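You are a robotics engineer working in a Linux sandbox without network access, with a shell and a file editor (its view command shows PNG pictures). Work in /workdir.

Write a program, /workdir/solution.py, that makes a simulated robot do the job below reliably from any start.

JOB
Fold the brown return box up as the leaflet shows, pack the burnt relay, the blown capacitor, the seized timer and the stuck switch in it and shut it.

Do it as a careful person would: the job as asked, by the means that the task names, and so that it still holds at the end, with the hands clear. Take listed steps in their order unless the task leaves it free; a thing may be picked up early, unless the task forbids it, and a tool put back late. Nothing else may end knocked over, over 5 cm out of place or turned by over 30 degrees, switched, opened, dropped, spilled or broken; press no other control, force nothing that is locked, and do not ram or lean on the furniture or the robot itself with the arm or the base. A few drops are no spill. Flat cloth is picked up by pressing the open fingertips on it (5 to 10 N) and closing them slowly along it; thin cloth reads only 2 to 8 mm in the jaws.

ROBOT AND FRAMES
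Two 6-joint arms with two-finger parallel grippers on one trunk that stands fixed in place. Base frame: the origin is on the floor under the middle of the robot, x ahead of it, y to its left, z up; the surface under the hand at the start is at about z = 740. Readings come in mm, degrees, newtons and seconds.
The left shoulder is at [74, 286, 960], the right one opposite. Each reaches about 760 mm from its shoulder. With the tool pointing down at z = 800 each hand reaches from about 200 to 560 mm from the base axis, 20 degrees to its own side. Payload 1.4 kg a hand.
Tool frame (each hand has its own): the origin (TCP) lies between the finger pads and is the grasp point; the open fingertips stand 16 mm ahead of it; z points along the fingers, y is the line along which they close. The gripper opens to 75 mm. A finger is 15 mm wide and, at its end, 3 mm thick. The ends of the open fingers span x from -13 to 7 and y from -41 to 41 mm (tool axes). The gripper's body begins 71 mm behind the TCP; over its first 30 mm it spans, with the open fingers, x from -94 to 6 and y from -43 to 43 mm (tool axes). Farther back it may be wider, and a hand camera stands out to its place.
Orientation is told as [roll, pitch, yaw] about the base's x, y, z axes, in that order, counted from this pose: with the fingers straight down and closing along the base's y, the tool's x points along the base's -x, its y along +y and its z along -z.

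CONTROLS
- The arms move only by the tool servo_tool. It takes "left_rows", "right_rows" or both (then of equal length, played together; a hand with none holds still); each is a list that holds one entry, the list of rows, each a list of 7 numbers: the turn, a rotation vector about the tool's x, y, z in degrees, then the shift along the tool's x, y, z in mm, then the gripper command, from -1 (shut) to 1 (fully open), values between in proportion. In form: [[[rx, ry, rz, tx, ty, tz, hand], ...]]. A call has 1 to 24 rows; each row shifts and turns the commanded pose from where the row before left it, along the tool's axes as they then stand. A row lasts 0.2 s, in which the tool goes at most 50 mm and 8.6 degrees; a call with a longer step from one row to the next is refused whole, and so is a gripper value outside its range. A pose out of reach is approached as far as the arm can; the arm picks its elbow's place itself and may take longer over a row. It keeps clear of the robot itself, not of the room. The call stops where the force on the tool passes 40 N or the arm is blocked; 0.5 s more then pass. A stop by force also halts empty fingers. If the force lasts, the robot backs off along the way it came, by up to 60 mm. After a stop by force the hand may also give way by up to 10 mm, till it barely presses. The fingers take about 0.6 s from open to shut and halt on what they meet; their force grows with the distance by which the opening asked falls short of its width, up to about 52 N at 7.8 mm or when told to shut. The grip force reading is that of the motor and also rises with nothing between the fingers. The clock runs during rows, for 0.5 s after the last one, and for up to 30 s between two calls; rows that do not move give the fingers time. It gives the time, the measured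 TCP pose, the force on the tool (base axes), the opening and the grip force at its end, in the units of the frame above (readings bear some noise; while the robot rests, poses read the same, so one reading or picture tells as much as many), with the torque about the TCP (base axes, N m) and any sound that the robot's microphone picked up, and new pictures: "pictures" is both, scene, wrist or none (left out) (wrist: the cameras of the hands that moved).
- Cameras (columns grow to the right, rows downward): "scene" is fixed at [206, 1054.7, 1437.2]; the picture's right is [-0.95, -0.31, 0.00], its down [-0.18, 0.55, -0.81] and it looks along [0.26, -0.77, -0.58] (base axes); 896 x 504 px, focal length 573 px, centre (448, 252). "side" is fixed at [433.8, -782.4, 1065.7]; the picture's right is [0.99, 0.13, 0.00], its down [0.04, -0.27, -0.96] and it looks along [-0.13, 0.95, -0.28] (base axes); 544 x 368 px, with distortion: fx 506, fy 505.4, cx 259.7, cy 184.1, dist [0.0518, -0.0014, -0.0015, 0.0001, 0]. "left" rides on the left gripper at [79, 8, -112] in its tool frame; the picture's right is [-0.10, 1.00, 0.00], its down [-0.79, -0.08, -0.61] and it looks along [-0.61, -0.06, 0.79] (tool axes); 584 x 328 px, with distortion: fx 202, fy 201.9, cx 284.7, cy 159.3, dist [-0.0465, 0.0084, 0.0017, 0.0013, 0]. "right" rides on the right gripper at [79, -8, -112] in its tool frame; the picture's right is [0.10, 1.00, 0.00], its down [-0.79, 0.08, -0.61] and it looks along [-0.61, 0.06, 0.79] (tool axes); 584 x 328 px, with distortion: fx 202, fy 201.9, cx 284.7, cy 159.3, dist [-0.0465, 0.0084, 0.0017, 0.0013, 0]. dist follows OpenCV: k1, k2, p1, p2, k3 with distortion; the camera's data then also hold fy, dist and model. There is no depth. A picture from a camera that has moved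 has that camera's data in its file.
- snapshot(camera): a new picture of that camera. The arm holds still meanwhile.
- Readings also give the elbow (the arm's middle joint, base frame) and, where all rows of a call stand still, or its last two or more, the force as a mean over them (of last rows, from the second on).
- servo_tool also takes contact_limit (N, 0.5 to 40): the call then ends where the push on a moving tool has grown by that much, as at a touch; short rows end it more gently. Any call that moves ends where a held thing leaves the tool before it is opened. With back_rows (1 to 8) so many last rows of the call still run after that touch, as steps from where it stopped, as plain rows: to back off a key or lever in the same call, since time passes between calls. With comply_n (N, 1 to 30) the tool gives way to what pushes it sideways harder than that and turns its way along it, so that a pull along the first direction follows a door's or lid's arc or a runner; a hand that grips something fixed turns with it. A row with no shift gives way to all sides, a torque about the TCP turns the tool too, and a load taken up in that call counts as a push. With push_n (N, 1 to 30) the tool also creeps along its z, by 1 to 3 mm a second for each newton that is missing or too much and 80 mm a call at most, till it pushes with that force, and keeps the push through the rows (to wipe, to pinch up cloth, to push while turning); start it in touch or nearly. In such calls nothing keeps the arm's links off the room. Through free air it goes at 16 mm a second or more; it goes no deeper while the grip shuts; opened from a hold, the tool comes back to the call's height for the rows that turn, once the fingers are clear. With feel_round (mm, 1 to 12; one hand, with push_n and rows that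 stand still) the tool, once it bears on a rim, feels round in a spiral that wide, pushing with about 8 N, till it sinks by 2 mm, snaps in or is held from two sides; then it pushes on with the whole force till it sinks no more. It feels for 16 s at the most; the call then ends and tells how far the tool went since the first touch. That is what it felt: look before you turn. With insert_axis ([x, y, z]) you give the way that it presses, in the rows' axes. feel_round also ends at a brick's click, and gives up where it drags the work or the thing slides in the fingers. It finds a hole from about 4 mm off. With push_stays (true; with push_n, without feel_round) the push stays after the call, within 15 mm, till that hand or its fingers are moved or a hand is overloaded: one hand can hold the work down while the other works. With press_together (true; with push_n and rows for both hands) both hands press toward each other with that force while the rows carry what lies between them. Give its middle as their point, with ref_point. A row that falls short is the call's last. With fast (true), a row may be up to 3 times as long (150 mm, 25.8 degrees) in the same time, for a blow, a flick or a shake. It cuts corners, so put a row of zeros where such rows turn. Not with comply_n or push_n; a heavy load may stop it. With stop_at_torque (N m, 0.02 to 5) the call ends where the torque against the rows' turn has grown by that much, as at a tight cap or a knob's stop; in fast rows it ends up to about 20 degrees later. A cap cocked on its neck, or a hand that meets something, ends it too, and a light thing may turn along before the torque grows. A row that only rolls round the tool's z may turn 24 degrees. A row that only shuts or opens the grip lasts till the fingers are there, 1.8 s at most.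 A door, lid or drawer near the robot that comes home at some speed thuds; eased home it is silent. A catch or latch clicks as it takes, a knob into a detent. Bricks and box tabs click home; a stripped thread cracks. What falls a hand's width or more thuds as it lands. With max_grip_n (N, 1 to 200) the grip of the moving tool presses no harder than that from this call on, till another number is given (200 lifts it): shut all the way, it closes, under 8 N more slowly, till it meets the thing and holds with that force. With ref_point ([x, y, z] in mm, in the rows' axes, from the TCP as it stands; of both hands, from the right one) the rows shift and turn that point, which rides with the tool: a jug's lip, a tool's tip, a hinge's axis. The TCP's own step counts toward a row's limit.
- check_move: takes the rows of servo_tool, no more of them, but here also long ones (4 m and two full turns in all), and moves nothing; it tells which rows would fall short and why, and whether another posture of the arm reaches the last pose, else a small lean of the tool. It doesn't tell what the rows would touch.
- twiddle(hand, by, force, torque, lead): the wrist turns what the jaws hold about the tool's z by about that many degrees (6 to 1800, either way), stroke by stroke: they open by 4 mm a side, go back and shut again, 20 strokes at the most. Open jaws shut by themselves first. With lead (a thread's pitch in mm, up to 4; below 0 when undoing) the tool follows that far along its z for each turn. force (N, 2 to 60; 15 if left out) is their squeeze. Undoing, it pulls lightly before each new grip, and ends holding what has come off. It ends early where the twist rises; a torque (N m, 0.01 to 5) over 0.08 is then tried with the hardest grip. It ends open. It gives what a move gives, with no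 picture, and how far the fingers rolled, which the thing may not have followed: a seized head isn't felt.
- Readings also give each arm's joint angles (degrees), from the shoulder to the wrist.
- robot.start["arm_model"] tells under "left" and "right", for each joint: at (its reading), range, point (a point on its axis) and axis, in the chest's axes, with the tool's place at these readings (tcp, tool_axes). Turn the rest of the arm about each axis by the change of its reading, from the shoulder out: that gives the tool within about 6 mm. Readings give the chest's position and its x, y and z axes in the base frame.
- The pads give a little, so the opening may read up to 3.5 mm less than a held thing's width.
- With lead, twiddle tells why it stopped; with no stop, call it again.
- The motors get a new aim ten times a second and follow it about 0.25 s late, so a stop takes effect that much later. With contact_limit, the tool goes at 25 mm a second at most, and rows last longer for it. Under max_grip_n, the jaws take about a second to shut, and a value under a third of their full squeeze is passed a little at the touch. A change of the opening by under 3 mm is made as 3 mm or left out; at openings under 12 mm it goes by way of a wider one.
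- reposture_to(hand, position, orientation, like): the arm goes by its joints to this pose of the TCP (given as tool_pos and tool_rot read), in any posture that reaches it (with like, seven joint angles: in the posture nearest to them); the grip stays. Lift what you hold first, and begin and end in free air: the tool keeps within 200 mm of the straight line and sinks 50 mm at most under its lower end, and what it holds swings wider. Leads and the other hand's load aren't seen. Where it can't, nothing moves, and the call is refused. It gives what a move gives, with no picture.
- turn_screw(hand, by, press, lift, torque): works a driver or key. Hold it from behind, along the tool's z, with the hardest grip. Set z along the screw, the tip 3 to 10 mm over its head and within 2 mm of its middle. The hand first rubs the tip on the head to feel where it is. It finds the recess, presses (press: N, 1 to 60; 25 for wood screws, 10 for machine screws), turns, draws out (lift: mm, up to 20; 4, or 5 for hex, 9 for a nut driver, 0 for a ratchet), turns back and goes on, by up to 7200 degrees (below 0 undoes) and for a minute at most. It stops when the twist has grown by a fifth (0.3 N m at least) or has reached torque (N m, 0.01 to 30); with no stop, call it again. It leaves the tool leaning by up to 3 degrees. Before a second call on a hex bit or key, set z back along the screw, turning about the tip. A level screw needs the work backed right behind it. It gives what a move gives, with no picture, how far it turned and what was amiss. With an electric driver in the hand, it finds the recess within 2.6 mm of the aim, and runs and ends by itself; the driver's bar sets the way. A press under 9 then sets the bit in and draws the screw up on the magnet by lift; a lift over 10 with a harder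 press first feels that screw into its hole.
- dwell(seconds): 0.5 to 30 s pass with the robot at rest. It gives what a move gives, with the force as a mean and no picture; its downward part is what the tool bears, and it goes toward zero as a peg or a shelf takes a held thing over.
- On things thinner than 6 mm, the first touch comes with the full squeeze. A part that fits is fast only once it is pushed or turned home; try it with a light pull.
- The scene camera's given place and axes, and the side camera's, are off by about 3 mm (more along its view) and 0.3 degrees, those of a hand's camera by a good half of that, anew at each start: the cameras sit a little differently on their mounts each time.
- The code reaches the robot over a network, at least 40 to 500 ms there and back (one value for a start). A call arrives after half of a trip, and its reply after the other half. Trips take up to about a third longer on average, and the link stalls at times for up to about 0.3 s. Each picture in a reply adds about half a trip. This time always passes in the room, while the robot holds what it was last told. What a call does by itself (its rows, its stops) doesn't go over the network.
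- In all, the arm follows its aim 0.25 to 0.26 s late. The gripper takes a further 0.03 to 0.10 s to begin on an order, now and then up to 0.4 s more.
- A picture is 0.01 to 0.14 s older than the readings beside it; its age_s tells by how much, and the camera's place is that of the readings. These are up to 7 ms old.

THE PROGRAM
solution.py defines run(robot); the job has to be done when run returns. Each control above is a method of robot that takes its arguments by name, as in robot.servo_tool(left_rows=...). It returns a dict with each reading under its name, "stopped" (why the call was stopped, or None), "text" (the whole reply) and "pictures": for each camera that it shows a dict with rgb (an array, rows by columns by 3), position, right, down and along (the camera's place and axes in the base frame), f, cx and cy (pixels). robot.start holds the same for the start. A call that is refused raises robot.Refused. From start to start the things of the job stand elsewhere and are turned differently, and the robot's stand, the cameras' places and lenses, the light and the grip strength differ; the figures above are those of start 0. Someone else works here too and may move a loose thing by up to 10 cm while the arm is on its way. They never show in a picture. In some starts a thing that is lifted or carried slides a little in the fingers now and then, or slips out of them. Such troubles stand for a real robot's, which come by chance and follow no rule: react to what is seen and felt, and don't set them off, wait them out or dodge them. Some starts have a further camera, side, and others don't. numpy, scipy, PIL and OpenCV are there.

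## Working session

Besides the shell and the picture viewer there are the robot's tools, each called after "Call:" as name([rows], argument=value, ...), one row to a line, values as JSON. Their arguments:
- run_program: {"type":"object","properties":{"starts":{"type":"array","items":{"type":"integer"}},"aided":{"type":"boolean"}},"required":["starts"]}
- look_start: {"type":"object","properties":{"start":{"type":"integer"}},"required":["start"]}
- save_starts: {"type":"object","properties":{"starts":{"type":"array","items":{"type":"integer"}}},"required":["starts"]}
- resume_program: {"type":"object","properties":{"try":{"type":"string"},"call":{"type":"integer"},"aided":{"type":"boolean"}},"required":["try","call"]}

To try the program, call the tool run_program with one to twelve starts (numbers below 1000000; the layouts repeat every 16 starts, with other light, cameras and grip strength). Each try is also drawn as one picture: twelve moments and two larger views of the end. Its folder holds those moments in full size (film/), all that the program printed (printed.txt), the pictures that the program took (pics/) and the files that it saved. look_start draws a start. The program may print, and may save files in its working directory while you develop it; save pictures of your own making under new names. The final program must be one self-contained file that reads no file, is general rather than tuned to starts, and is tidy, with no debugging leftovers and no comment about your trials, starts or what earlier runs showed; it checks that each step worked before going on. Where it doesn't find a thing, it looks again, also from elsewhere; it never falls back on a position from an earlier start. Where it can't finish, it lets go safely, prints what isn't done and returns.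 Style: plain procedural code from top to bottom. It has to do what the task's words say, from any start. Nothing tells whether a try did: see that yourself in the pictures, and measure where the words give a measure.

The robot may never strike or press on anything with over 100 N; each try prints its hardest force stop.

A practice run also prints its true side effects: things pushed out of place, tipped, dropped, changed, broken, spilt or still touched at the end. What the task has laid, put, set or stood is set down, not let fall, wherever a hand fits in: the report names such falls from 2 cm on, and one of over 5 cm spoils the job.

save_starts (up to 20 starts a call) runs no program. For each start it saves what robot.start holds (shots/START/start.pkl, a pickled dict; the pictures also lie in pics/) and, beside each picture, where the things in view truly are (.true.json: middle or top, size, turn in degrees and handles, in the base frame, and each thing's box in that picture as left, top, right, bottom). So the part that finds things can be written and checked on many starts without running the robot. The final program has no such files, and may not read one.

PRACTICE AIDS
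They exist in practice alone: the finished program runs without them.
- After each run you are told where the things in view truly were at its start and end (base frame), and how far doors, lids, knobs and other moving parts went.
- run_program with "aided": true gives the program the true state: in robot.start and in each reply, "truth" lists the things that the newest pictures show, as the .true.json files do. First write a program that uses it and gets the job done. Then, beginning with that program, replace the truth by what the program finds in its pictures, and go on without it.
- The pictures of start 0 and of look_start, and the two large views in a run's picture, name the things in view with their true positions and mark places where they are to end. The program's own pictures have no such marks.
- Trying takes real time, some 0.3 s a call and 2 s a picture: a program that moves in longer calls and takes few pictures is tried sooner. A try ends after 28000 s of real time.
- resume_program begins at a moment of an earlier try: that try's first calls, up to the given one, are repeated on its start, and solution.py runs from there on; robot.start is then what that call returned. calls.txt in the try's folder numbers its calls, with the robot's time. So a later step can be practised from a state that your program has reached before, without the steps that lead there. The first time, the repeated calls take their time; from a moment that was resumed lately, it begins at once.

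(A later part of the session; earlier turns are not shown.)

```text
truly, at the start (base frame, mm): brown return box middle [338.0, 290.0, 741.0], turned -108.0 degrees; burnt relay middle [219.0, 42.0, 750.0], turned 171.0 degrees; brown return box inside top [339.0, 290.0, 743.0], turned -108.0 degrees; blown capacitor middle [472.0, -237.0, 750.0], turned 168.0 degrees; seized timer middle [278.0, -219.0, 751.0], turned -40.0 degrees; stuck switch middle [384.0, 47.0, 750.0], turned -3.0 degrees; brown return box right side middle [302.0, 180.0, 741.0], turned to 0.0 degrees (shut 90.0, open 0.0); brown return box right back ear middle [403.0, 148.0, 741.0], turned to 0.0 degrees (shut 90.0, open 0.0); brown return box back wall middle [439.0, 258.0, 741.0], turned to -0.0 degrees (shut 90.0, open 0.0); brown return box right front ear middle [200.0, 213.0, 741.0], turned to -0.0 degrees (shut 90.0, open 0.0); brown return box front wall middle [237.0, 323.0, 741.0], turned to -0.0 degrees (shut 90.0, open 0.0); brown return box wall top middle [210.0, 331.0, 741.0], turned to -0.0 degrees (shut 90.0, open 0.0); brown return box left side middle [373.0, 401.0, 741.0], turned to 0.0 degrees (shut 90.0, open 0.0); brown return box inner wall middle [184.0, 340.0, 741.0], turned to 0.0 degrees (shut 90.0, open 0.0); brown return box right lid wing middle [506.0, 125.0, 741.0], turned to 0.0 degrees (shut 90.0, open 0.0); brown return box lid middle [535.0, 227.0, 741.0], turned to 0.0 degrees (shut 90.0, open 0.0)
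truly, at the end (base frame, mm): brown return box middle [384.0, -196.0, 741.0], turned -1.0 degrees; burnt relay middle [424.0, -166.0, 753.0], turned 178.0 degrees; brown return box inside top [384.0, -194.0, 743.0], turned -1.0 degrees; blown capacitor middle [427.0, -227.0, 753.0], turned 88.0 degrees; seized timer middle [338.0, -225.0, 754.0], turned -2.0 degrees; stuck switch middle [347.0, -162.0, 753.0], turned -1.0 degrees; brown return box left front ear middle [320.0, -272.0, 765.0], turned to 89.6 degrees (shut 90.0, open 0.0); brown return box wall top middle [381.0, -274.0, 791.0], turned to 86.6 degrees (shut 90.0, open 0.0); brown return box front wall middle [381.0, -277.0, 766.0], turned to 89.4 degrees (shut 90.0, open 0.0); brown return box inner wall middle [382.0, -270.0, 767.0], turned to 92.6 degrees (shut 90.0, open 0.0); brown return box lid flap middle [382.0, -266.0, 765.0], turned to 85.3 degrees (shut 90.0, open 0.0); brown return box left side middle [293.0, -193.0, 766.0], turned to 91.5 degrees (shut 90.0, open 0.0); brown return box left lid wing middle [298.0, -189.0, 769.0], turned to 94.4 degrees (shut 90.0, open 0.0); brown return box lid middle [384.0, -189.0, 788.0], turned to 94.4 degrees (shut 90.0, open 0.0); brown return box left back ear middle [322.0, -116.0, 765.0], turned to 89.5 degrees (shut 90.0, open 0.0); brown return box right lid wing middle [469.0, -193.0, 769.0], turned to 94.1 degrees (shut 90.0, open 0.0)
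truly, parts that move: brown return box right side turns from 90 (shut) to 0 (open) degrees: 0 at the start, -0.1 to 161.5 on the way, 89.7 at the end; brown return box right back ear turns from 90 (shut) to 0 (open) degrees: 0 at the start, -78.9 to 172 on the way, 90.8 at the end; brown return box back wall turns from 90 (shut) to 0 (open) degrees: -0 at the start, -0 to 90.6 on the way, 87.7 at the end; brown return box right front ear turns from 90 (shut) to 0 (open) degrees: -0 at the start, -78.9 to 172 on the way, 89.6 at the end; brown return box front wall turns from 90 (shut) to 0 (open) degrees: -0 at the start, -0 to 90.6 on the way, 89.4 at the end; brown return box wall top turns from 90 (shut) to 0 (open) degrees: -0 at the start, -0.1 to 98.3 on the way, 86.6 at the end; brown return box left side turns from 90 (shut) to 0 (open) degrees: 0 at the start, 0 to 161.9 on the way, 91.5 at the end; brown return box inner wall turns from 90 (shut) to 0 (open) degrees: 0 at the start, 0 to 110.3 on the way, 92.6 at the end
Trouble when trying to fold in the right back ear: the right back ear does not stay in.
The box is folded, packed and shut.
0:0/0s 1:0/194s 2:82/23s 3:93/22s 4:104/57s 5:133/56s 6:162/39s 7:177/36s 8:192/85s 9:220/36s 10:235/120s 11:289/18s 12:299/83s 13:344/56s 14:372/51s 15:395/25s 16:405/121s 17:464/65s  real 3554

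start 223: the program ran to its end; ended at 1231 s after 557 calls; force stops 0; side effects: none; picture: runs/073_start223/film.png
truly, at the start (base frame, mm): brown return box middle [451.0, 243.0, 741.0], turned -77.0 degrees; burnt relay middle [502.0, -34.0, 750.0], turned 93.0 degrees; brown return box inside top [453.0, 244.0, 743.0], turned -77.0 degrees; blown capacitor middle [693.0, 48.0, 750.0], turned 150.0 degrees; seized timer middle [594.0, -156.0, 751.0], turned -165.0 degrees; stuck switch middle [411.0, -137.0, 750.0], turned -16.0 degrees; brown return box wall top middle [320.0, 214.0, 741.0], turned to -0.0 degrees (shut 90.0, open 0.0); brown return box front wall middle [348.0, 220.0, 741.0], turned to -0.0 degrees (shut 90.0, open 0.0); brown return box inner wall middle [294.0, 208.0, 741.0], turned to -0.0 degrees (shut 90.0, open 0.0); brown return box left front ear middle [321.0, 333.0, 741.0], turned to -0.0 degrees (shut 90.0, open 0.0); brown return box right front ear middle [372.0, 107.0, 741.0], turned to -0.0 degrees (shut 90.0, open 0.0); brown return box left side middle [426.0, 357.0, 741.0], turned to 0.0 degrees (shut 90.0, open 0.0); brown return box right side middle [477.0, 130.0, 741.0], turned to 0.0 degrees (shut 90.0, open 0.0); brown return box back wall middle [555.0, 267.0, 741.0], turned to -0.0 degrees (shut 90.0, open 0.0); brown return box left back ear middle [529.0, 380.0, 741.0], turned to 0.0 degrees (shut 90.0, open 0.0); brown return box right back ear middle [580.0, 154.0, 741.0], turned to 0.0 degrees (shut 90.0, open 0.0)
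truly, at the end (base frame, mm): brown return box middle [387.0, -184.0, 741.0], turned 2.0 degrees; burnt relay middle [423.0, -148.0, 753.0], turned -2.0 degrees; brown return box inside top [387.0, -183.0, 743.0], turned 2.0 degrees; blown capacitor middle [351.0, -217.0, 753.0], turned 1.0 degrees; seized timer middle [429.0, -212.0, 754.0], turned -88.0 degrees; stuck switch middle [348.0, -154.0, 753.0], turned 2.0 degrees; brown return box left front ear middle [328.0, -265.0, 766.0], turned to 89.6 degrees (shut 90.0, open 0.0); brown return box wall top middle [390.0, -263.0, 791.0], turned to 89.4 degrees (shut 90.0, open 0.0); brown return box front wall middle [390.0, -266.0, 766.0], turned to 89.4 degrees (shut 90.0, open 0.0); brown return box inner wall middle [390.0, -259.0, 766.0], turned to 90.0 degrees (shut 90.0, open 0.0); brown return box lid flap middle [390.0, -254.0, 764.0], turned to 84.6 degrees (shut 90.0, open 0.0); brown return box left side middle [296.0, -188.0, 766.0], turned to 90.5 degrees (shut 90.0, open 0.0); brown return box left lid wing middle [301.0, -183.0, 768.0], turned to 94.2 degrees (shut 90.0, open 0.0); brown return box lid middle [386.0, -177.0, 787.0], turned to 94.9 degrees (shut 90.0, open 0.0); brown return box right front ear middle [452.0, -260.0, 766.0], turned to 89.6 degrees (shut 90.0, open 0.0); brown return box left back ear middle [320.0, -109.0, 766.0], turned to 89.5 degrees (shut 90.0, open 0.0)
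truly, parts that move: brown return box wall top turns from 90 (shut) to 0 (open) degrees: -0 at the start, -0.1 to 98.5 on the way, 89.4 at the end; brown return box front wall turns from 90 (shut) to 0 (open) degrees: -0 at the start, -0 to 90.6 on the way, 89.4 at the end; brown return box inner wall turns from 90 (shut) to 0 (open) degrees: -0 at the start, -0 to 101.2 on the way, 90 at the end; brown return box left front ear turns from 90 (shut) to 0 (open) degrees: -0 at the start, -78.9 to 172 on the way, 89.6 at the end; brown return box right front ear turns from 90 (shut) to 0 (open) degrees: -0 at the start, -78.9 to 172 on the way, 89.6 at the end; brown return box left side turns from 90 (shut) to 0 (open) degrees: 0 at the start, 0 to 161.6 on the way, 90.5 at the end; brown return box right side turns from 90 (shut) to 0 (open) degrees: 0 at the start, -0.2 to 161.6 on the way, 90 at the end; brown return box back wall turns from 90 (shut) to 0 (open) degrees: -0 at the start, -0 to 90.5 on the way, 87.6 at the end
Trouble when trying to fold in the left front ear: the left front ear does not stay in.
Trouble when trying to fold in the left front ear: the left front ear does not stay in.
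Trouble when trying to fold the front wall: the inner wall did not roll in.
The box is folded, packed and shut.
0:0/0s 1:0/237s 2:101/24s 3:112/21s 4:123/134s 5:194/58s 6:224/42s 7:241/116s 8:282/35s 9:297/37s 10:312/165s 11:385/16s 12:395/50s 13:420/50s 14:445/46s 15:467/23s 16:477/108s 17:529/62s  real 3923
```

```bash
cd /workdir; wc -l p/*.py; cat p/a_arm.py
```

```text
   355 p/a_arm.py
   245 p/b_see.py
   313 p/c_look.py
   363 p/d_parts.py
   742 p/e_fold.py
   143 p/z_debug.py
  2161 total
"""Folds the return box as its leaflet shows, packs the four failed parts and shuts it.

Lengths are in mm, angles in degrees, forces in N. Points of the box are told as (u, v, z):
u across it to the right, v from the middle of its floor toward the lid, z up from the table.
"""
import re
from itertools import product
from types import SimpleNamespace

import cv2
import numpy as np
from scipy.spatial.transform import Rotation

TABLE = 740.0
UP = np.array([0.0, 0.0, 1.0])
HANDS = ('left', 'right')
SIGN = {'left': -1, 'right': 1}
OTHER = {'left': 'right', 'right': 'left'}
DOWN = np.diag([-1.0, 1.0, -1.0])       # tool axes with the fingers straight down
TIP = np.array([0.0, 0.0, 16.0])        # the shut fingertips, in tool axes
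STIFFNESS = np.array([80, 80, 80, 10, 10, 10.0])        # of the joints, N m per radian
LIMITS = np.array([[-148, 173], [-88, 118], [2, 175], [-88, 88], [2, 178], [-118, 118.0]])
EASY = LIMITS + np.array([[6, -6], [6, -6], [40, -8], [4, -4], [6, -6], [5, -5]])

BULK = np.array([(x, y * side, z) for side in (-1, 1) for x, y, z in (      # corners of a hand and its camera
    (96, 29, -99), (110, 29, -117), (76, 29, -143), (-96, 45, -71), (6, 45, -71), (6, 45, -130), (-80, 45, -130))])
BALLS = np.array([(4, 50, -3, 43), (4, -50, -3, 43), (-40, 0, -78, 117), (105, 0, -126, 41)])    # its room at the trunk

S = SimpleNamespace()       # all that the program knows at the moment


class Trouble(Exception):
    """A step that could not be done."""


# ---------------------------------------------------------------- geometry

def unit(v):
    v = np.asarray(v, float)
    return v / np.linalg.norm(v, axis=-1, keepdims=True)


def cos(a):
    return np.cos(np.radians(a))


def sin(a):
    return np.sin(np.radians(a))


def heading(v):
    return np.degrees(np.arctan2(v[1], v[0]))


def way(a):
    return np.array([cos(a), sin(a), 0.0])


def wrap(a, period=360):
    return (a + period / 2) % period - period / 2


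def apart(place, others):
    """How far a place is from the nearest of some others, as seen from above."""
    return min([np.linalg.norm((place - other)[:2]) for other in others] + [999])


def turn(axis, a):
    return Rotation.from_rotvec(unit(axis) * np.radians(a)).as_matrix()


def upright(yaw=0, lean=0, toward=(1, 0, 0)):
    """Tool axes with the fingers down and turned by yaw, their tips then swung toward a side."""
    return turn(np.cross(toward, UP), lean) @ turn(UP, yaw) @ DOWN


def shoulder(hand):
    return np.array([60.0, -300.0 * SIGN[hand], TABLE])


def across(hand, place, line, lean=0, toward=None):
    """Tool axes with the jaws closing along a line, the tips swung against it by lean."""
    bearing = heading(place - shoulder(hand))
    yaw = bearing + wrap(heading(line) - 90 - bearing, 180)
    return upright(yaw, lean, -line if toward is None else toward)


# ---------------------------------------------------------------- the arms

def arm_pose(hand, q):
    """TCP, tool axes, and a point and the axis of each joint, at the joint angles q."""
    s = SIGN[hand]
    points = np.array([[60, 0, 919], [80, 0, 960], [80, 0, 1224], [325, 0, 1284], [365, 0, 1210],
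                       [325, 0, 1174.7], [280.8, 0, 1043.7]]) - [0, 300 * s, 0]
    axes = np.array([[0, 0, s], [0, 1, 0], [0, 1, 0], [0, 1, 0], [-s, 0, 0], [0, 0, -s]], float)
    turns = Rotation.from_rotvec(axes * np.radians(q - [0, 0, 90, 90, 90, 0])[:, None]).as_matrix()
    R, t, at, along = np.eye(3), np.zeros(3), [], []
    for point, axis, T in zip(points, axes, turns):
        at.append(R @ point + t)
        along.append(R @ axis)
        R, t = R @ T, t + R @ (point - T @ point)
    return R @ points[6] + t, R @ DOWN, np.array(at), np.array(along)


def joints(hand):
    return np.array(S.reply[hand + '_joint angles'], float)[[0, 1, 3, 4, 5, 6]]


def converge(hand, tcp, R, q):
    """Joint angles near q for a pose, and by how much they miss it."""
    q = np.array(q, float)
    for _ in range(40):
        p, Q, at, along = arm_pose(hand, q)
        miss = np.r_[tcp - p, 200 * Rotation.from_matrix(R @ Q.T).as_rotvec()]
        if np.linalg.norm(miss) < 0.05:
            break
        J = np.vstack([np.cross(along, p - at).T, 200 * along.T])
        step = np.degrees(np.linalg.solve(J.T @ J + 50 * np.eye(6), J.T @ miss))
        q = np.clip(q + step * min(1, 20 / np.abs(step).max()), *LIMITS.T)
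    return q, np.linalg.norm(miss)


def posture(hand, place, R, ref=TIP):
    """Joint angles that put the tool's point ref at a place, and by how much they miss it."""
    bearing = heading(place - shoulder(hand))
    roll = np.clip(wrap(bearing - heading(R[:, 1]) + 90) * SIGN[hand], -110, 110)
    return converge(hand, place - R @ ref, R, [bearing * SIGN[hand], 20, 90, 70, 90, roll])


def reaches(hand, place, R, ref=TIP):
    """Whether the arm takes a pose with ease, clear of the table, of the robot's trunk and of the leaflet's board."""
    x, y, z = (place + (BALLS[:, :3] - ref) @ R.T).T
    beam = np.hypot(np.maximum(x - 120, 0), np.maximum(z - 848, 0)) - BALLS[:, 3]
    column = np.hypot(x[3] - 85, y[3] - shoulder(hand)[1]) - 35
    if (place + (BULK - ref) @ R.T)[:, 2].min() < TABLE + 8 or min(*beam, column) < S.margin:
        return False
    q, miss = posture(hand, np.asarray(place, float), R, ref)
    x, y, z = (S.board[:, None] - arm_pose(hand, q)[2][3:]).T
    board = np.hypot(np.maximum(x * cos(30) - z * sin(30), 0), np.maximum(y, 0))
    return miss < 0.5 and np.all(q > EASY[:, 0]) and np.all(q < EASY[:, 1]) and board.min() > 70


def swing_to_reach(hand, axis, poses, ref=TIP, most=40):
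    """The least turn about an axis that lets the arm reach all the poses."""
    for a in sorted(range(-most, most + 1, 5), key=abs):
        T = turn(axis, a)
        if all(reaches(hand, place, T @ R, ref) for place, R in poses):
            return T
    raise Trouble('the %s hand cannot reach its work' % hand)


def read_pose(hand):
    R = Rotation.from_euler('xyz', S.reply[hand + '_tool_rot'], degrees=True).as_matrix() @ DOWN
    return np.array(S.reply[hand + '_tool_pos'], float), R


def tip(hand, ref=TIP):
    p, R = read_pose(hand)
    return p + R @ ref


def aim(hand, ref=TIP):
    p, R = S.command[hand]
    return p + R @ ref


def force(hand):
    return np.array(S.reply[hand + '_force'], float)


def opening(hand):
    return S.reply[hand + '_opening']


def pad(R, side, gap):
    """The end of the finger that lies toward a side, in tool axes, with the jaws open by gap."""
    return TIP + [0, np.sign(R[:, 1] @ side) * gap / 2, 0]


def to(place, R=None, gap=None, rows=0):
    """A waypoint; what is None stays as it is."""
    return place, R, gap, rows


def pressing(hand, place, R, F, ref=TIP, gap=None, rows=0):
    """The waypoint that makes the soft arm press with the force F while it rests at a place."""
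    q, _ = posture(hand, place, R, ref)
    p0, Q0, at, along = arm_pose(hand, q)
    p, Q, _, _ = arm_pose(hand, q + np.degrees(np.cross(along, place - at) @ F / 1000 / STIFFNESS))
    return to(place + p + Q @ ref - p0 - Q0 @ ref, Q @ Q0.T @ R, gap, rows)


def spread(hand, path, ref, step, swing):
    """Poses of the TCP and openings, one for each row, along the waypoints of the point ref."""
    (p, R), gap = S.command[hand], S.gap[hand]
    poses = []
    for place, Q, new_gap, rows in path:
        start = p + R @ ref
        place = start if place is None else np.asarray(place, float)
        new_gap = gap if new_gap is None else new_gap
        twist = Rotation.from_matrix(R.T @ (R if Q is None else Q)).as_rotvec()
        far, angle = np.linalg.norm(place - start), np.degrees(np.linalg.norm(twist))
        n = int(max(rows - 1, far / step - 0.01, angle / swing, (far + angle) / 48, 0)) + 1
        for k in np.arange(1, n + 1) / n:
            Rk = R @ Rotation.from_rotvec(twist * k).as_matrix()
            poses.append((start + (place - start) * k - Rk @ ref, Rk, gap + (new_gap - gap) * k))
        p, R, gap = poses[-1]
    return poses


def at_trunk():
    return "robot's body" in S.reply['text']


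def command_reached(hand, before, row, shortfall):
    """Sets the command to where the robot left it in a row that fell short by so many mm and degrees."""
    (p, R, _), (q, Q, S.gap[hand]) = before, row
    twist = Rotation.from_matrix(Q.T @ R).as_rotvec()
    back = np.minimum(shortfall / (np.array([np.linalg.norm(p - q), np.degrees(np.linalg.norm(twist))]) + 1e-6), 1)
    S.command[hand] = q + back[0] * (p - q), Q @ Rotation.from_rotvec(back[1] * twist).as_matrix()


def play(plans, **options):
    """Sends the poses of one hand or both as rows. Tells whether they all ran."""
    total = max(map(len, plans.values()))
    for first in range(0, total, 24):
        rows, sent = {}, {}
        for hand, poses in plans.items():
            sent[hand] = [(*S.command[hand], S.gap[hand])] + [
                poses[min(k, len(poses) - 1)] for k in range(first, min(first + 24, total))]
            rows[hand + '_rows'] = [[
                [float(x) for x in (*np.degrees(Rotation.from_matrix(R.T @ Q).as_rotvec()), *(R.T @ (q - p)),
                                    np.clip(gap / 37.5 - 1, -1, 1))]
                for (p, R, _), (q, Q, gap) in zip(sent[hand], sent[hand][1:])]]
        S.reply = S.robot.servo_tool(**rows, **options)
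        S.clicks += S.reply['text'].count('click')
        S.margin = min(S.margin + 4 * at_trunk(), 32)
        short = re.search(r'(left|right) hand out of reach.*?row (\d+).*?short by ([\d.]+) mm and ([\d.]+)', S.reply['text'])
        for hand in plans:
            last = int(short[2]) if short else len(sent[hand]) - 1
            shortfall = short.group(3, 4) if short and short[1] == hand else (0, 0)
            command_reached(hand, *sent[hand][last - 1:last + 1], np.array(shortfall, float))
        if S.reply['stopped']:
            S.command = {hand: read_pose(hand) for hand in HANDS}
            for hand in S.pinned.keys() - plans.keys():
                move(hand, [pressing(hand, tip(hand), *S.pinned[hand][1:])], step=12)
        if S.reply['stopped'] or short:
            return False
    return True


def move(hand, path, ref=TIP, step=25, swing=8, **options):
    return play({hand: spread(hand, path, ref, step, swing)}, **options)


def lifted(hand, place, R, ref, clear):
    """A place raised to a clear height, and drawn in as far as the arm needs there; and the joint angles."""
    place = place + UP * max(0, TABLE + clear - place[2])
    for _ in range(8):
        q, miss = posture(hand, place, R, ref)
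        if miss < 1 and q[2] > 30:
            break
        place = place + 15 * unit((shoulder(hand) - place) * [1, 1, 0])
    return place, q, miss


def route(hand, place, R, gap=None, ref=TIP, clear=100):
    """Waypoints up to a clear height, over by the joints, and down to a place."""
    start, Q = aim(hand, ref), S.command[hand][1]
    if np.linalg.norm((start - place)[:2]) < 30 and np.trace(Q.T @ R) > 2.8:
        return [to(place, R, gap)]
    a, qa, miss = lifted(hand, start, Q, ref, clear)
    if miss > 2:
        a, qa = start, joints(hand)
    b, qb, miss = lifted(hand, place, R, ref, clear)
    if miss > 2:
        raise Trouble('the %s hand cannot reach its work' % hand)
    path = [to(a)] if a[2] > start[2] + 1 else []
    n = int(np.abs(qb - qa).max() / 7) + 1
    for k in range(1, n):
        p, Q, _, _ = arm_pose(hand, qa + (qb - qa) * k / n)
        p = p + Q @ ref
        path.append(to([p[0], p[1], np.clip(p[2], min(a[2], b[2]), max(a[2], b[2]) + 30)], Q))
    return path + [to(b, R, gap)] + ([to(place)] if np.linalg.norm(b - place) > 1 else [])


def go(hand, place, R, gap=None, ref=TIP, clear=100):
    """Takes a hand through free air to a place."""
    for _ in range(2):
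        move(hand, route(hand, place, R, gap, ref, clear), ref, step=40, swing=8.4)
        if np.linalg.norm(tip(hand, ref) - place) < 25:
            return
        if np.linalg.norm(lag(hand, ref)) > 22:
            S.command[hand] = read_pose(hand)
        if at_trunk():
            move(hand, [to(tip(hand) + [60, 0, 10])])
        elif 'other arm' in S.reply['text']:
            move(hand, [to(tip(hand) + [-15, -70 * SIGN[hand], 0])])
    raise Trouble('the %s hand was stopped on its way' % hand)


def go_both(left, right, clear=100):
    """Takes both hands through free air, each to its (place, axes, opening)."""
    goals = dict(zip(HANDS, (left, right)))
    play({hand: spread(hand, route(hand, *goal, clear=clear), TIP, 40, 8.4) for hand, goal in goals.items()})
    for hand, goal in goals.items():
        if np.linalg.norm(tip(hand) - goal[0]) > 25:
            go(hand, *goal, clear=clear)


def lag(hand, ref=TIP):
    """How far the command is ahead of where the hand has got to."""
    return aim(hand, ref) - tip(hand, ref)


def settle(hand, place, ref=TIP):
    """Makes up for what a hand in free air falls short of a place."""
    if np.linalg.norm(place - tip(hand, ref)) > 2.5:
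        move(hand, [to(place + lag(hand, ref))], ref, step=15)


def grip(hand, newtons):
    move(hand, [to(None, gap=0)], max_grip_n=newtons)
    return opening(hand)


def release(hand, gap, away):
    """Opens the jaws where the hand is and draws it away."""
    move(hand, [to(None, gap=gap), to(tip(hand) + away)], step=20)


def resting(hand):
    """A place, axes and opening that keep a hand out of the way and out of the pictures."""
    return np.array([215.0, -420.0 * SIGN[hand], TABLE + 190]), upright(-35 * SIGN[hand]), 0


def rest(hand):
    if np.linalg.norm(tip(hand) - resting(hand)[0]) > 40:
        go(hand, *resting(hand), clear=150)


def pin(hand, place, R, push=14, shove=0):
    """Holds the card down with the shut fingers, which stand over the place. That also tells the table's height."""
    ahead, F = lag(hand) * [1, 1, 0], shove - push * UP
    S.pinned[hand] = place, R, F
    if not move(hand, [to(place + ahead + 15 * UP), to(place + ahead - 3 * UP), pressing(hand, place + ahead, R, F)], step=12):
        raise Trouble('the %s hand could not hold the card down' % hand)
    if tip(hand)[2] < TABLE + 16:
        S.offset[hand][2] = tip(hand)[2] - TABLE - 2.5


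def unpin(hand):
    if hand in S.pinned:
        place, R, _ = S.pinned.pop(hand)
        move(hand, [to(tip(hand) - 5 * UP, R), to(place + 100 * UP)])
```

```bash
cd /workdir; cat p/c_look.py; cat p/z_debug.py
```

```text
def merit(view, fit):
    return support(view, fit)[0]


def believable(view, fit):
    _, length, share = support(view, fit)
    return length > 12 and share > 0.65


def search(view, fit, spin, far):
    """Fits, within spin and far of the one given, whose shadows on the table cover most card and least else."""
    cell, half = 5, 76
    x, y = fit[:2] - far - cell * half
    size = 2 * (far + cell * half) + 1
    evidence = sample(view, (2 * view.card - 1) * view.free, table_grid(x, x + size, y, y + size, cell))
    found = []
    for change in np.arange(-spin, spin + 1, 5):
        trial = fit.copy()
        trial[FOLDS] += change
        shape = np.zeros((2 * half + 1, 2 * half + 1), np.uint8)
        for panel, R, t in zip(PANELS, *panel_frames(trial, view.pivot)):
            rays = np.array(panel[4], float) @ R[:, :2].T + t - view.position
            shadow = view.position + rays * ((TABLE - view.position[2]) / np.minimum(rays[:, 2:], -20))
            cv2.fillConvexPoly(shape, np.round((shadow - fit[:3])[:, 1::-1] / cell + half).astype(np.int32), 1)
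        pattern = 2.0 * shape - cv2.dilate(shape, np.ones((9, 9)))
        _, score, _, (j, i) = cv2.minMaxLoc(cv2.matchTemplate(evidence, pattern.astype(np.float32), cv2.TM_CCORR))
        trial[:2] += np.array([i, j]) * cell - far
        found.append((score, trial))
    return [trial for _, trial in sorted(found, key=lambda item: -item[0])[:5]]


def fit_view(view, shift=8, spin=1.5, unsure=()):
    """The best fit of the box near where it is believed to be; unsure gives folds with their ranges."""
    guess = S.fit.copy()
    guess[2:6] = TABLE + S.offset[view.camera][2], 0, 0, S.twist.get(view.camera, 0)
    tilt = (2, 3, 3, 2) if view.camera in HANDS else (1, 0.01, 0.01, 0.01)
    doubt = np.r_[shift, shift, tilt, spin, np.where(S.creased[1:], 3, 0.3)]
    loose = doubt.copy()
    ranges = [(FOLDS + NAMES.index(name), low, high) for name, low, high in unsure]
    for k, low, high in ranges:
        loose[k] = min(8, (high - low) / 4)

    def worth(fit):
        return merit(view, fit) - 0.5 * (((fit - guess) / doubt)[:FOLDS + 1] ** 2).sum() - 0.04 * np.abs(fit - guess).sum()

    def folded(fit, k, a):
        return np.r_[fit[:k], a, fit[k + 1:]]

    def varied(fit):
        return [fit] + [folded(fit, k, a) for k, low, high in ranges[:1] for a in np.arange(low + 8, high, 20)]

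    def round_about(radius, step):
        return [guess + np.pad(radius * way(a)[:2], (0, len(guess) - 2)) for a in range(45, 405, step)]

    undone = guess.copy()
    for k, low, high in ranges[1:]:
        undone[k] = np.clip(S.former[k], low, high)
    fit = max([refine(view, start, start, loose) for start in varied(guess)], key=worth)
    for starts in (round_about(1.5 * shift, 90), varied(undone) * bool(S.attempt), round_about(3 * shift, 60)):
        if support(view, fit)[2] < 0.93:
            fit = max([fit] + [refine(view, start, np.r_[guess[:2], start[2:]], loose) for start in starts], key=worth)
    for k, low, high in ranges:
        fit = max([folded(fit, k, a) for a in (fit[k], *np.arange(low, high + 1, 4))], key=worth)
        guess[k], doubt[k] = fit[k], 5
    return refine(view, fit, guess, doubt, (0.2, 0.1, 0.05)) if unsure else fit


def believe(fit):
    S.fit, S.origin, S.heading = fit, fit[:3], fit[FOLDS]
    S.U, S.V = way(S.heading - 90), way(S.heading)


def go_by(camera):
    """Shifts the believed place of the box to where a camera has it: each camera and its hand are a little off."""
    believe(np.r_[S.fit[:2] + S.offset[camera][:2] - S.offset[S.camera][:2], TABLE + S.offset[camera][2], S.fit[3:]])
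    S.camera = camera


def adopt(fit, unsure):
    """Believes a fit's place of the box and, of its folds, those that were in doubt."""
    told = [name in [other for other, _, _ in unsure] for name in NAMES[1:]]
    believe(np.r_[fit[:FOLDS + 1], np.where(told, fit[FOLDS + 1:], S.fit[FOLDS + 1:])])


def locate(view, spin=30, far=130):
    """Looks for the box farther afield in one view. Tells whether it is there.

    The folds that the present step has worked on may have come out otherwise than expected, or not at all."""
    go_by(view.camera)
    before, unsure = S.fit, [(name, -60 * ('ear' in name), 112) for name in S.changed]
    fits = []
    for folded in (before, S.former)[:1 + bool(unsure)]:
        trials = []
        for S.fit in search(view, np.r_[before[:3], 0, 0, 0, before[FOLDS], folded[FOLDS + 1:]], spin, far):
            trials.append(fit_view(view, 10, 4))
        S.fit = max(trials, key=lambda fit: merit(view, fit))
        fits += [(merit(view, S.fit), S.fit, [])] if folded is before else []
        if unsure:
            fit = fit_view(view, 14, 4, unsure)
            fits.append((0.9 * merit(view, fit) - 1, fit, unsure))
    _, fit, unsure = max(fits, key=lambda item: item[0])
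    believe(before)
    if believable(view, fit):
        adopt(fit, unsure)
    return believable(view, fit)


def look(camera, shift=8, spin=1.5, unsure=()):
    """Takes a picture and finds the box as that camera has it; a box far from its place stops the step."""
    view = take_view(camera)
    share = (0.5 if camera in S.compared else 1) * (camera != S.camera)
    shift = shift if camera in S.compared else 16
    go_by(camera)
    before = S.fit
    fit = fit_view(view, shift, spin, unsure)
    if not believable(view, fit):
        if not locate(take_view('scene')):
            raise Trouble('the box was lost from sight')
        go_by(camera)
        fit = fit_view(view, 14, 2, unsure)
    if believable(view, fit):
        adopt(fit, unsure)
    elif unsure or apart(S.origin, [before[:3]]) > 30:
        raise Trouble('the box is not as it should be')
    else:
        believe(before)
    if apart(S.origin, [before[:3]]) > 25 + 2 * shift:
        raise Trouble('the box has been moved')
    S.offset[camera] += (S.origin - before[:3]) * [share, share, 0]
    S.twist[camera] += 0.5 * (S.fit[5] - S.twist[camera])
    S.askew[camera] = S.fit[3:6].copy()
    S.compared.add(camera)
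    return view


def find_again():
    """Looks for the box from above with each camera in turn."""
    for hand in HANDS:
        unpin(hand)
        rest(hand)
    spin = 40 if fold('back wall') > 20 else 90 if S.creased.any() else 180
    if locate(take_view('scene'), spin, 200):
        return
    for k, hand in product(range(3), HANDS[::-1]):
        go(hand, *lookout(hand, k), clear=200)
        if locate(take_view(hand), spin, 200):
            return
        rest(hand)
    raise Trouble('the box is not to be seen')


def lookout(hand, k=0):
    """A place, axes and opening from which a hand's camera sees much of the table."""
    x, y, lean = ((300, 150, 15), (410, 130, -5), (310, 340, 5))[k]
    return np.array([x, -y * SIGN[hand], TABLE + 210]), upright(0, lean, (-1, 0, 0)), 75


def at(u, v, z=0):
    return S.origin + u * S.U + v * S.V + z * UP


def in_box(point):
    return np.array([S.U, S.V, UP]) @ (point - S.origin)


def fold(name):
    return S.fit[FOLDS + NAMES.index(name)]


def creased(name):
    return bool(S.creased[NAMES.index(name)])


def expect(name, angle):
    S.fit[FOLDS + NAMES.index(name)] = angle
    S.creased[NAMES.index(name)] = True
    S.changed = [other for other in NAMES if other == name or other in S.changed]


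def on_panel(name, u, v, lift=0, folds=()):
    """Where a point of the flat blank is now, or would be with some folds at other angles."""
    fit = np.r_[S.fit[:3], 0, 0, 0, S.fit[FOLDS:]]
    for other, angle in dict(folds).items():
        fit[FOLDS + NAMES.index(other)] = angle
    R, t = panel_frames(fit, S.origin)
    return R[NAMES.index(name)] @ [u, v, lift] + t[NAMES.index(name)]


# ---------------------------------------------------------------- finding the parts

PARTS = {'burnt relay': (40, 32, (5, 8)),       # length, width, and the middle as told from the red label
         'blown capacitor': (47, 33, (0, 7)),
         'seized timer': (54, 44, (11, 11)),
         'stuck switch': (42, 26, (0, 0))}
PART_TOP = 20.5


def righted(view, error):
    """The view with its camera turned back by the error found for it."""
    T = Rotation.from_rotvec(np.radians(error)).as_matrix().T
    return SimpleNamespace(**{**vars(view), 'position': view.pivot + T @ (view.position - view.pivot),
                              'right': T @ view.right, 'down': T @ view.down, 'along': T @ view.along})


def redness(colour):
    red, green, blue = np.moveaxis(colour, -1, 0)
    return (red - green - np.maximum(green - blue, 0)) / (red + green + 0.15)


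def red_marks(view, x0, x1, y0, y1, height=PART_TOP):
    """Middle, direction, length and breadth of each red patch at the height of a part's top."""
    grid = table_grid(x0, x1, y0, y1, 1, height)
    red = cv2.GaussianBlur(sample(view, redness(view.colour) * view.free, grid), (0, 0), 1.5)
    cores = red > np.maximum(0.055, 0.5 * cv2.dilate(red, np.ones((25, 25))))
    count, labels, stats, _ = cv2.connectedComponentsWithStats(cores.astype(np.uint8))
    marks = []
    for k in range(1, count):
        if 45 < stats[k, 4] < 750:
            points = grid[labels == k]
            spreads, axes = np.linalg.eigh(np.cov(points[:, :2].T))
            marks.append((points.mean(0), heading(axes[:, 1]), *np.sqrt(12 * np.abs(spreads[::-1]))))
    return marks


def patch(view, image, middle, yaw, xs, ys):
    x, y = np.meshgrid(xs, ys, indexing='ij')
    return sample(view, image, middle + x[..., None] * way(yaw) + y[..., None] * way(yaw + 90))


def outline_merit(view, middle, yaw, length, width):
    """How well a top of that size, lying there, is marked out by edges and free of them inside."""
    logs = np.log(patch(view, view.colour, middle, yaw, np.arange(-34, 35), np.arange(-34, 35)) + 0.08)
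    a, b, total = round(length / 2), round(width / 2), 0
    for image, a, b in ((logs, a, b), (logs.transpose(1, 0, 2), b, a)):
        steps = np.tanh(5 * np.abs(image[3:] - image[:-3]).max(2))[:, 37 - b:32 + b]
        lines = np.percentile(steps, 30, axis=1)
        total += lines[31 - a:35 - a].max() + lines[31 + a:35 + a].max() - lines[37 - a:29 + a].mean()
    return total / 4


def parts_near(view, place, far=130, height=PART_TOP):
    """The parts that a close view shows round a place: name, middle and direction of each."""
    parts = []
    for label, yaw, length, breadth in red_marks(view, place[0] - far, place[0] + far,
                                                 place[1] - far, place[1] + far, height):
        if not (17 < length < 38 and length > 1.5 * breadth):
            continue
        red, _, blue = np.median(patch(view, view.colour, label, yaw, np.arange(-16, 17), [-9, 9]), (0, 1))
        options = []
        for name, (long, wide, (dx, dy)) in PARTS.items():
            for a in yaw + np.array([0, -5, 5, 180, 175, 185]):
                middle = label + dx * way(a) + dy * way(a + 90)
                dot = redness(patch(view, view.colour, label, a, np.arange(23, 28), np.arange(18, 23))).mean() > 0.1
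                sign = {'seized timer': 2 * dot - 1, 'stuck switch': 2 * (blue - red > 0.15 * (blue + red)) - 1}
                options.append((outline_merit(view, middle, a, long, wide) + 0.6 * sign.get(name, 0), name, middle, a))
        score, name, middle, a = max(options, key=lambda option: option[0])
        if score > 0.25:
            parts.append(SimpleNamespace(name=name, place=middle * [1, 1, 0] + TABLE * UP, yaw=a, size=PARTS[name][:2]))
    if height == PART_TOP and apart(place, [part.place for part in parts]) > 35:
        parts += lumps_near(view, place, parts)
    return sorted(parts, key=lambda part: apart(place, [part.place]))


def lumps_near(view, place, parts):
    """Other things of a part's size, found by their sharp edges: after a fall a part may hide its label."""
    plain = view.free * (view.card < 0.7)
    for part in parts:
        corners = [part.place + turn(UP, part.yaw) @ (np.array([part.size[0] / 2 + 3, part.size[1] / 2 + 3, PART_TOP]) * corner)
                   for corner in product((-1, 1), (-1, 1), (0, 1))]
        cv2.fillConvexPoly(plain, cv2.convexHull(project(view, corners).astype(np.int32)), 0)
    grid = table_grid(max(place[0] - 110, 225), place[0] + 120, max(place[1] - 110, -375), place[1] + 120, 1, 13)
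    light = sample(view, view.light, grid)
    (dx, dy), soft = (np.gradient(cv2.GaussianBlur(light, (0, 0), blur)) for blur in (1.2, 4))
    edges = (np.hypot(dx, dy) - 1.2 * np.hypot(*soft) > 0.018) & (cv2.erode(sample(view, plain, grid), np.ones((7, 7))) > 0.99)
    count, labels = cv2.connectedComponents(cv2.dilate(edges.astype(np.uint8), np.ones((11, 11))))
    lumps = []
    for own in (edges & (labels == k) for k in range(1, count)):
        yaw = np.angle(((dx + 1j * dy)[own] ** 4).sum(), deg=True) / 4
        axes = np.array([way(yaw), way(yaw + 90)])
        low, high = np.percentile(grid[own] @ axes.T, [1, 99], axis=0)
        middle, size = (low + high) / 2 @ axes + TABLE * UP, high - low
        if own.sum() > 280 and 20 < min(size) and max(size) < 85 and apart(middle, [part.place for part in parts]) > 38:
            lumps.append(SimpleNamespace(name='fallen part', place=middle, yaw=yaw + 90 * (size[1] > size[0]), size=(54, 47)))
    return lumps


def spot_parts(views, right_end):
    """Rough places of the parts in distant views."""
    spots = []
    for view in views:
        for middle, _, length, _ in red_marks(view, 130, 780, right_end, 240):
            ring = patch(view, view.colour, middle, 0, [-45, 0, 45], [-45, 0, 45]).reshape(-1, 3)
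            plain = (np.ptp(ring, axis=1) < 0.2 * ring.max(1)) & (ring.min(1) > 0.2)
            if length < 40 and plain.sum() >= 3 and on_free_ground(middle):
                spots.append((np.linalg.norm(middle - view.position) / view.f, middle - PART_TOP * UP))
    places = []
    for _, place in sorted(spots, key=lambda spot: spot[0]):
        if all(np.linalg.norm(place - other) > 42 for other in places):
            places.append(place)
    return places


def upright_view(view):
    """A hand camera's view, set right by the box if that is in it."""
    fit = fit_view(view, 14, 0.5)
    return righted(view, fit[3:6]) if believable(view, fit) else view


def on_free_ground(points):
    """Whether points keep out of the far left of the table, where the leaflet stands, or within the blank's first place."""
    return (points[..., None, :2] <= S.bounds).all(-1).any(-1)


# ================================================================ DEVELOPMENT ONLY
import sys, time, pickle, base64, zlib, traceback
np.set_printoptions(precision=1, suppress=True, linewidth=250)
D = SimpleNamespace(t0=time.time(), file=open('log.txt', 'a'), T={}, looks=0, step='', n=0)
SHORT = {'right front ear': 'RFe', 'left front ear': 'LFe', 'right back ear': 'RBe', 'left back ear': 'LBe', 'right side': 'RS',
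         'left side': 'LS', 'front wall': 'FW', 'wall top': 'WT', 'inner wall': 'IW', 'back wall': 'BW', 'lid': 'LID',
         'left lid wing': 'LW', 'right lid wing': 'RW', 'lid flap': 'FL', 'left wing': 'LW', 'right wing': 'RW', 'flap': 'FL'}
def log(*a):
    print(*a, file=D.file, flush=True)
def truth_line(r):
    T = {t['name'].replace('brown return box ', ''): t for t in r.get('truth') or []}
    D.T.update(T)
    s = ' '.join('%s=%.0f' % (SHORT[k], t['now']) for k, t in T.items() if k in SHORT and abs(t['now']) > 1.5)
    b = T.get('brown return box')
    return s + (' box(%.0f,%.0f,%.0f,%.0f t%s)' % (*b['centre'], b['yaw'] + 90, b['tilt']) if b else '')
def iv(v):
    return '(' + ','.join('%.0f' % x for x in v) + ')'
class Pictures(dict):
    def __missing__(s, k):
        return None
_make_view = make_view
def make_view(camera, picture):
    return picture and _make_view(camera, picture)
class Proxy:
    def __init__(s, robot):
        s.r, s.start, s.Refused = robot, robot.start, robot.Refused
    def __getattr__(s, name):
        def call(**a):
            names = [f.name for f in traceback.extract_stack()[:-1]]
            names = [n for n in names[names.index('run_debug') + 1:] if n not in ('play', 'move', 'carry_out', 'look_debug', 'run_plain', '<listcomp>')]
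            if name == 'servo_tool' and any(n in names[-1:] for n in PICS):
                a['pictures'] = 'wrist'
            r = getattr(s.r, name)(**a)
            D.n += 1
            old, S.reply = S.reply, r
            if name == 'servo_tool':
                kept = dict(S.command)
                for h in HANDS:
                    for row in a.get(h + '_rows', [[]])[0]:
                        p, R = S.command[h]
                        S.command[h] = p + R @ row[3:6], R @ Rotation.from_rotvec(np.radians(row[:3])).as_matrix()
                M = np.array([S.U, S.V, UP])
                hands = [h for h in HANDS if h + '_rows' in a]
                hands += [OTHER[hands[0]]] * (names[-2:] == ['fold_on_lid', 'pin'])
                extra = [l[:230] for l in r['text'].split('\n') if not l.startswith(('left_', 'right_', 'time_s', 'chest', 'left joints', 'right joints', 'stops so far', 'picture'))]
                log(D.n, '%.0f/%.0f' % (time.time() - D.t0, r['time_s']), '>'.join(names[-2:]), 'r%d' % len(a[hands[0] + '_rows'][0]),
                    *['%s%s e%s F%s o%.0f' % (h[0].upper(), iv(in_box(tip(h))), iv(-M @ lag(h)), iv(M @ force(h)), opening(h)) for h in hands],
                    truth_line(r) if 'pictures' in a else '', *(['\n      !!', extra] if extra else []))
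                S.command = kept
            elif name == 'snapshot':
                log(D.n, '   ', '>'.join(names[-3:-1]), a['camera'], 'TRUE', truth_line(r))
                D.shot = r
                pickle.dump((a['camera'], {**old, **r}, state()), open('shot%03d.pkl' % D.n, 'wb'))
            S.reply = old
            return r
        return call
def state():
    return pickle.loads(pickle.dumps({k: v for k, v in vars(S).items() if k not in ('robot', 'reply', 'room_at', 'first_views')}))
def fit_line():
    return ' '.join('%s=%.0f' % (SHORT[n], fold(n)) for n in NAMES[1:] if abs(fold(n)) > 1.5) + ' box(%.0f,%.0f,%.0f,%.0f) err%s off%s' % (*S.origin, S.heading, iv(S.fit[3:6]), iv(S.offset[S.camera]))
_look, _locate, _carry_out, _parts_near, _spot_parts, _plan_push = look, locate, carry_out, parts_near, spot_parts, plan_push
def look_debug(camera, shift=8, spin=1.5, unsure=()):
    t = time.process_time()
    try:
        view = _look(camera, shift, spin, unsure)
        _, n, good = support(view, S.fit)
        log('        FIT', fit_line(), 'good %.2f of %d' % (good, n), [shift, spin, list(unsure)] if unsure else '', 'cpu %.1f' % (time.process_time() - t))
        return view
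    except Trouble:
        log('        FIT failed', fit_line(), [shift, spin, list(unsure)])
        raise
look = look_debug
def locate(view, *a):
    found = _locate(view, *a)
    log('        LOCATE', view.camera, found, fit_line())
    return found
def true_parts():
    return ' '.join('%s%s' % (k.split()[1][:3], iv([*t['centre'], t['yaw'], t['tilt']])) for k, t in D.T.items() if k in PARTS)
def parts_near(*a):
    parts = _parts_near(*a)
    log('        PARTS', *['%s%s' % (p.name.split()[1][:3], iv([*p.place[:2], p.yaw])) for p in parts], '| TRUE', true_parts())
    return parts
_lid_is_shut = lid_is_shut
def lid_is_shut():
    done = _lid_is_shut()
    cam, r, _ = pickle.load(open('shot%03d.pkl' % D.n, 'rb'))
    log('        FIT SHUT', done, fit_line(), 'good %.2f of %d' % support(make_view(cam, r['pictures'][cam]), S.fit)[:0:-1])
    return done
_flap_is_folded = flap_is_folded
def flap_is_folded():
    done = _flap_is_folded()
    cam, r, _ = pickle.load(open('shot%03d.pkl' % D.n, 'rb'))
    view = make_view(cam, r['pictures'][cam])
    fit = fit_view(view, 8, 1.5, [('flap', 20, 120), ('lid', 56, 86)])
    log('        FIT FLAP', done, [(n, round(fit[FOLDS + NAMES.index(n)])) for n in ('back wall', 'lid', 'flap')], iv(in_box(fit[:3])), 'good %.2f of %d' % support(view, fit)[:0:-1])
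    return done
def spot_parts(*a):
    spots = _spot_parts(*a)
    log('        SPOTS', *[iv(p[:2]) for p in spots], '| TRUE', true_parts())
    return spots
def plan_push(*a):
    t = time.process_time()
    push = _plan_push(*a)
    log('        PUSH', push, '->', pushed(box_pose(), push), 'cpu %.1f' % (time.process_time() - t))
    return push
def carry_out(what, *a):
    k = [s[0] for s in ALL_STEPS].index(what)
    n = D.n
    log('=====', k, what, 'after call', n)
    pickle.dump(state(), open('state%02d.pkl' % k, 'wb'))
    t = S.reply['time_s']
    done = _carry_out(what, *a)
    D.step += '%d:%s/%.0fs%s ' % (k, n, S.reply['time_s'] - t, '' if done else ' FAILED')
    return done
_print = print
def print(*a, **k):
    _print(*(a if 'file' in k else [str(x)[:110] if str(x).startswith('Not done') else x for x in a]), **k)
    if 'file' not in k:
        log('#####', *a)
ALL_STEPS = list(STEPS)
run_plain, _begin = run, begin
def begin(robot):
    _begin(robot)
    truth_line(robot.start)
    D.n = D.spec[2]
    if D.spec[3]:
        vars(S).update(pickle.loads(zlib.decompress(base64.b64decode(D.spec[3]))))
        S.room_at = lambda place: True
        S.board = vars(S).get('board', np.array([[475, 285, 740.0]]))
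        S.changed, S.former, S.margin = [], S.fit.copy(), 10
def run_debug(robot):
    D.spec = min(SPECS, key=lambda spec: abs(spec[0] - robot.start['time_s']))
    STEPS[:] = ALL_STEPS[D.spec[1]:LAST + 1]
    if D.spec[3]:
        robot.start['pictures'] = Pictures()
    try:
        run_plain(Proxy(robot))
    except Exception:
        print(traceback.format_exc()[-900:])
    print(D.step, 'real %.0f' % (time.time() - D.t0))
run = run_debug
```

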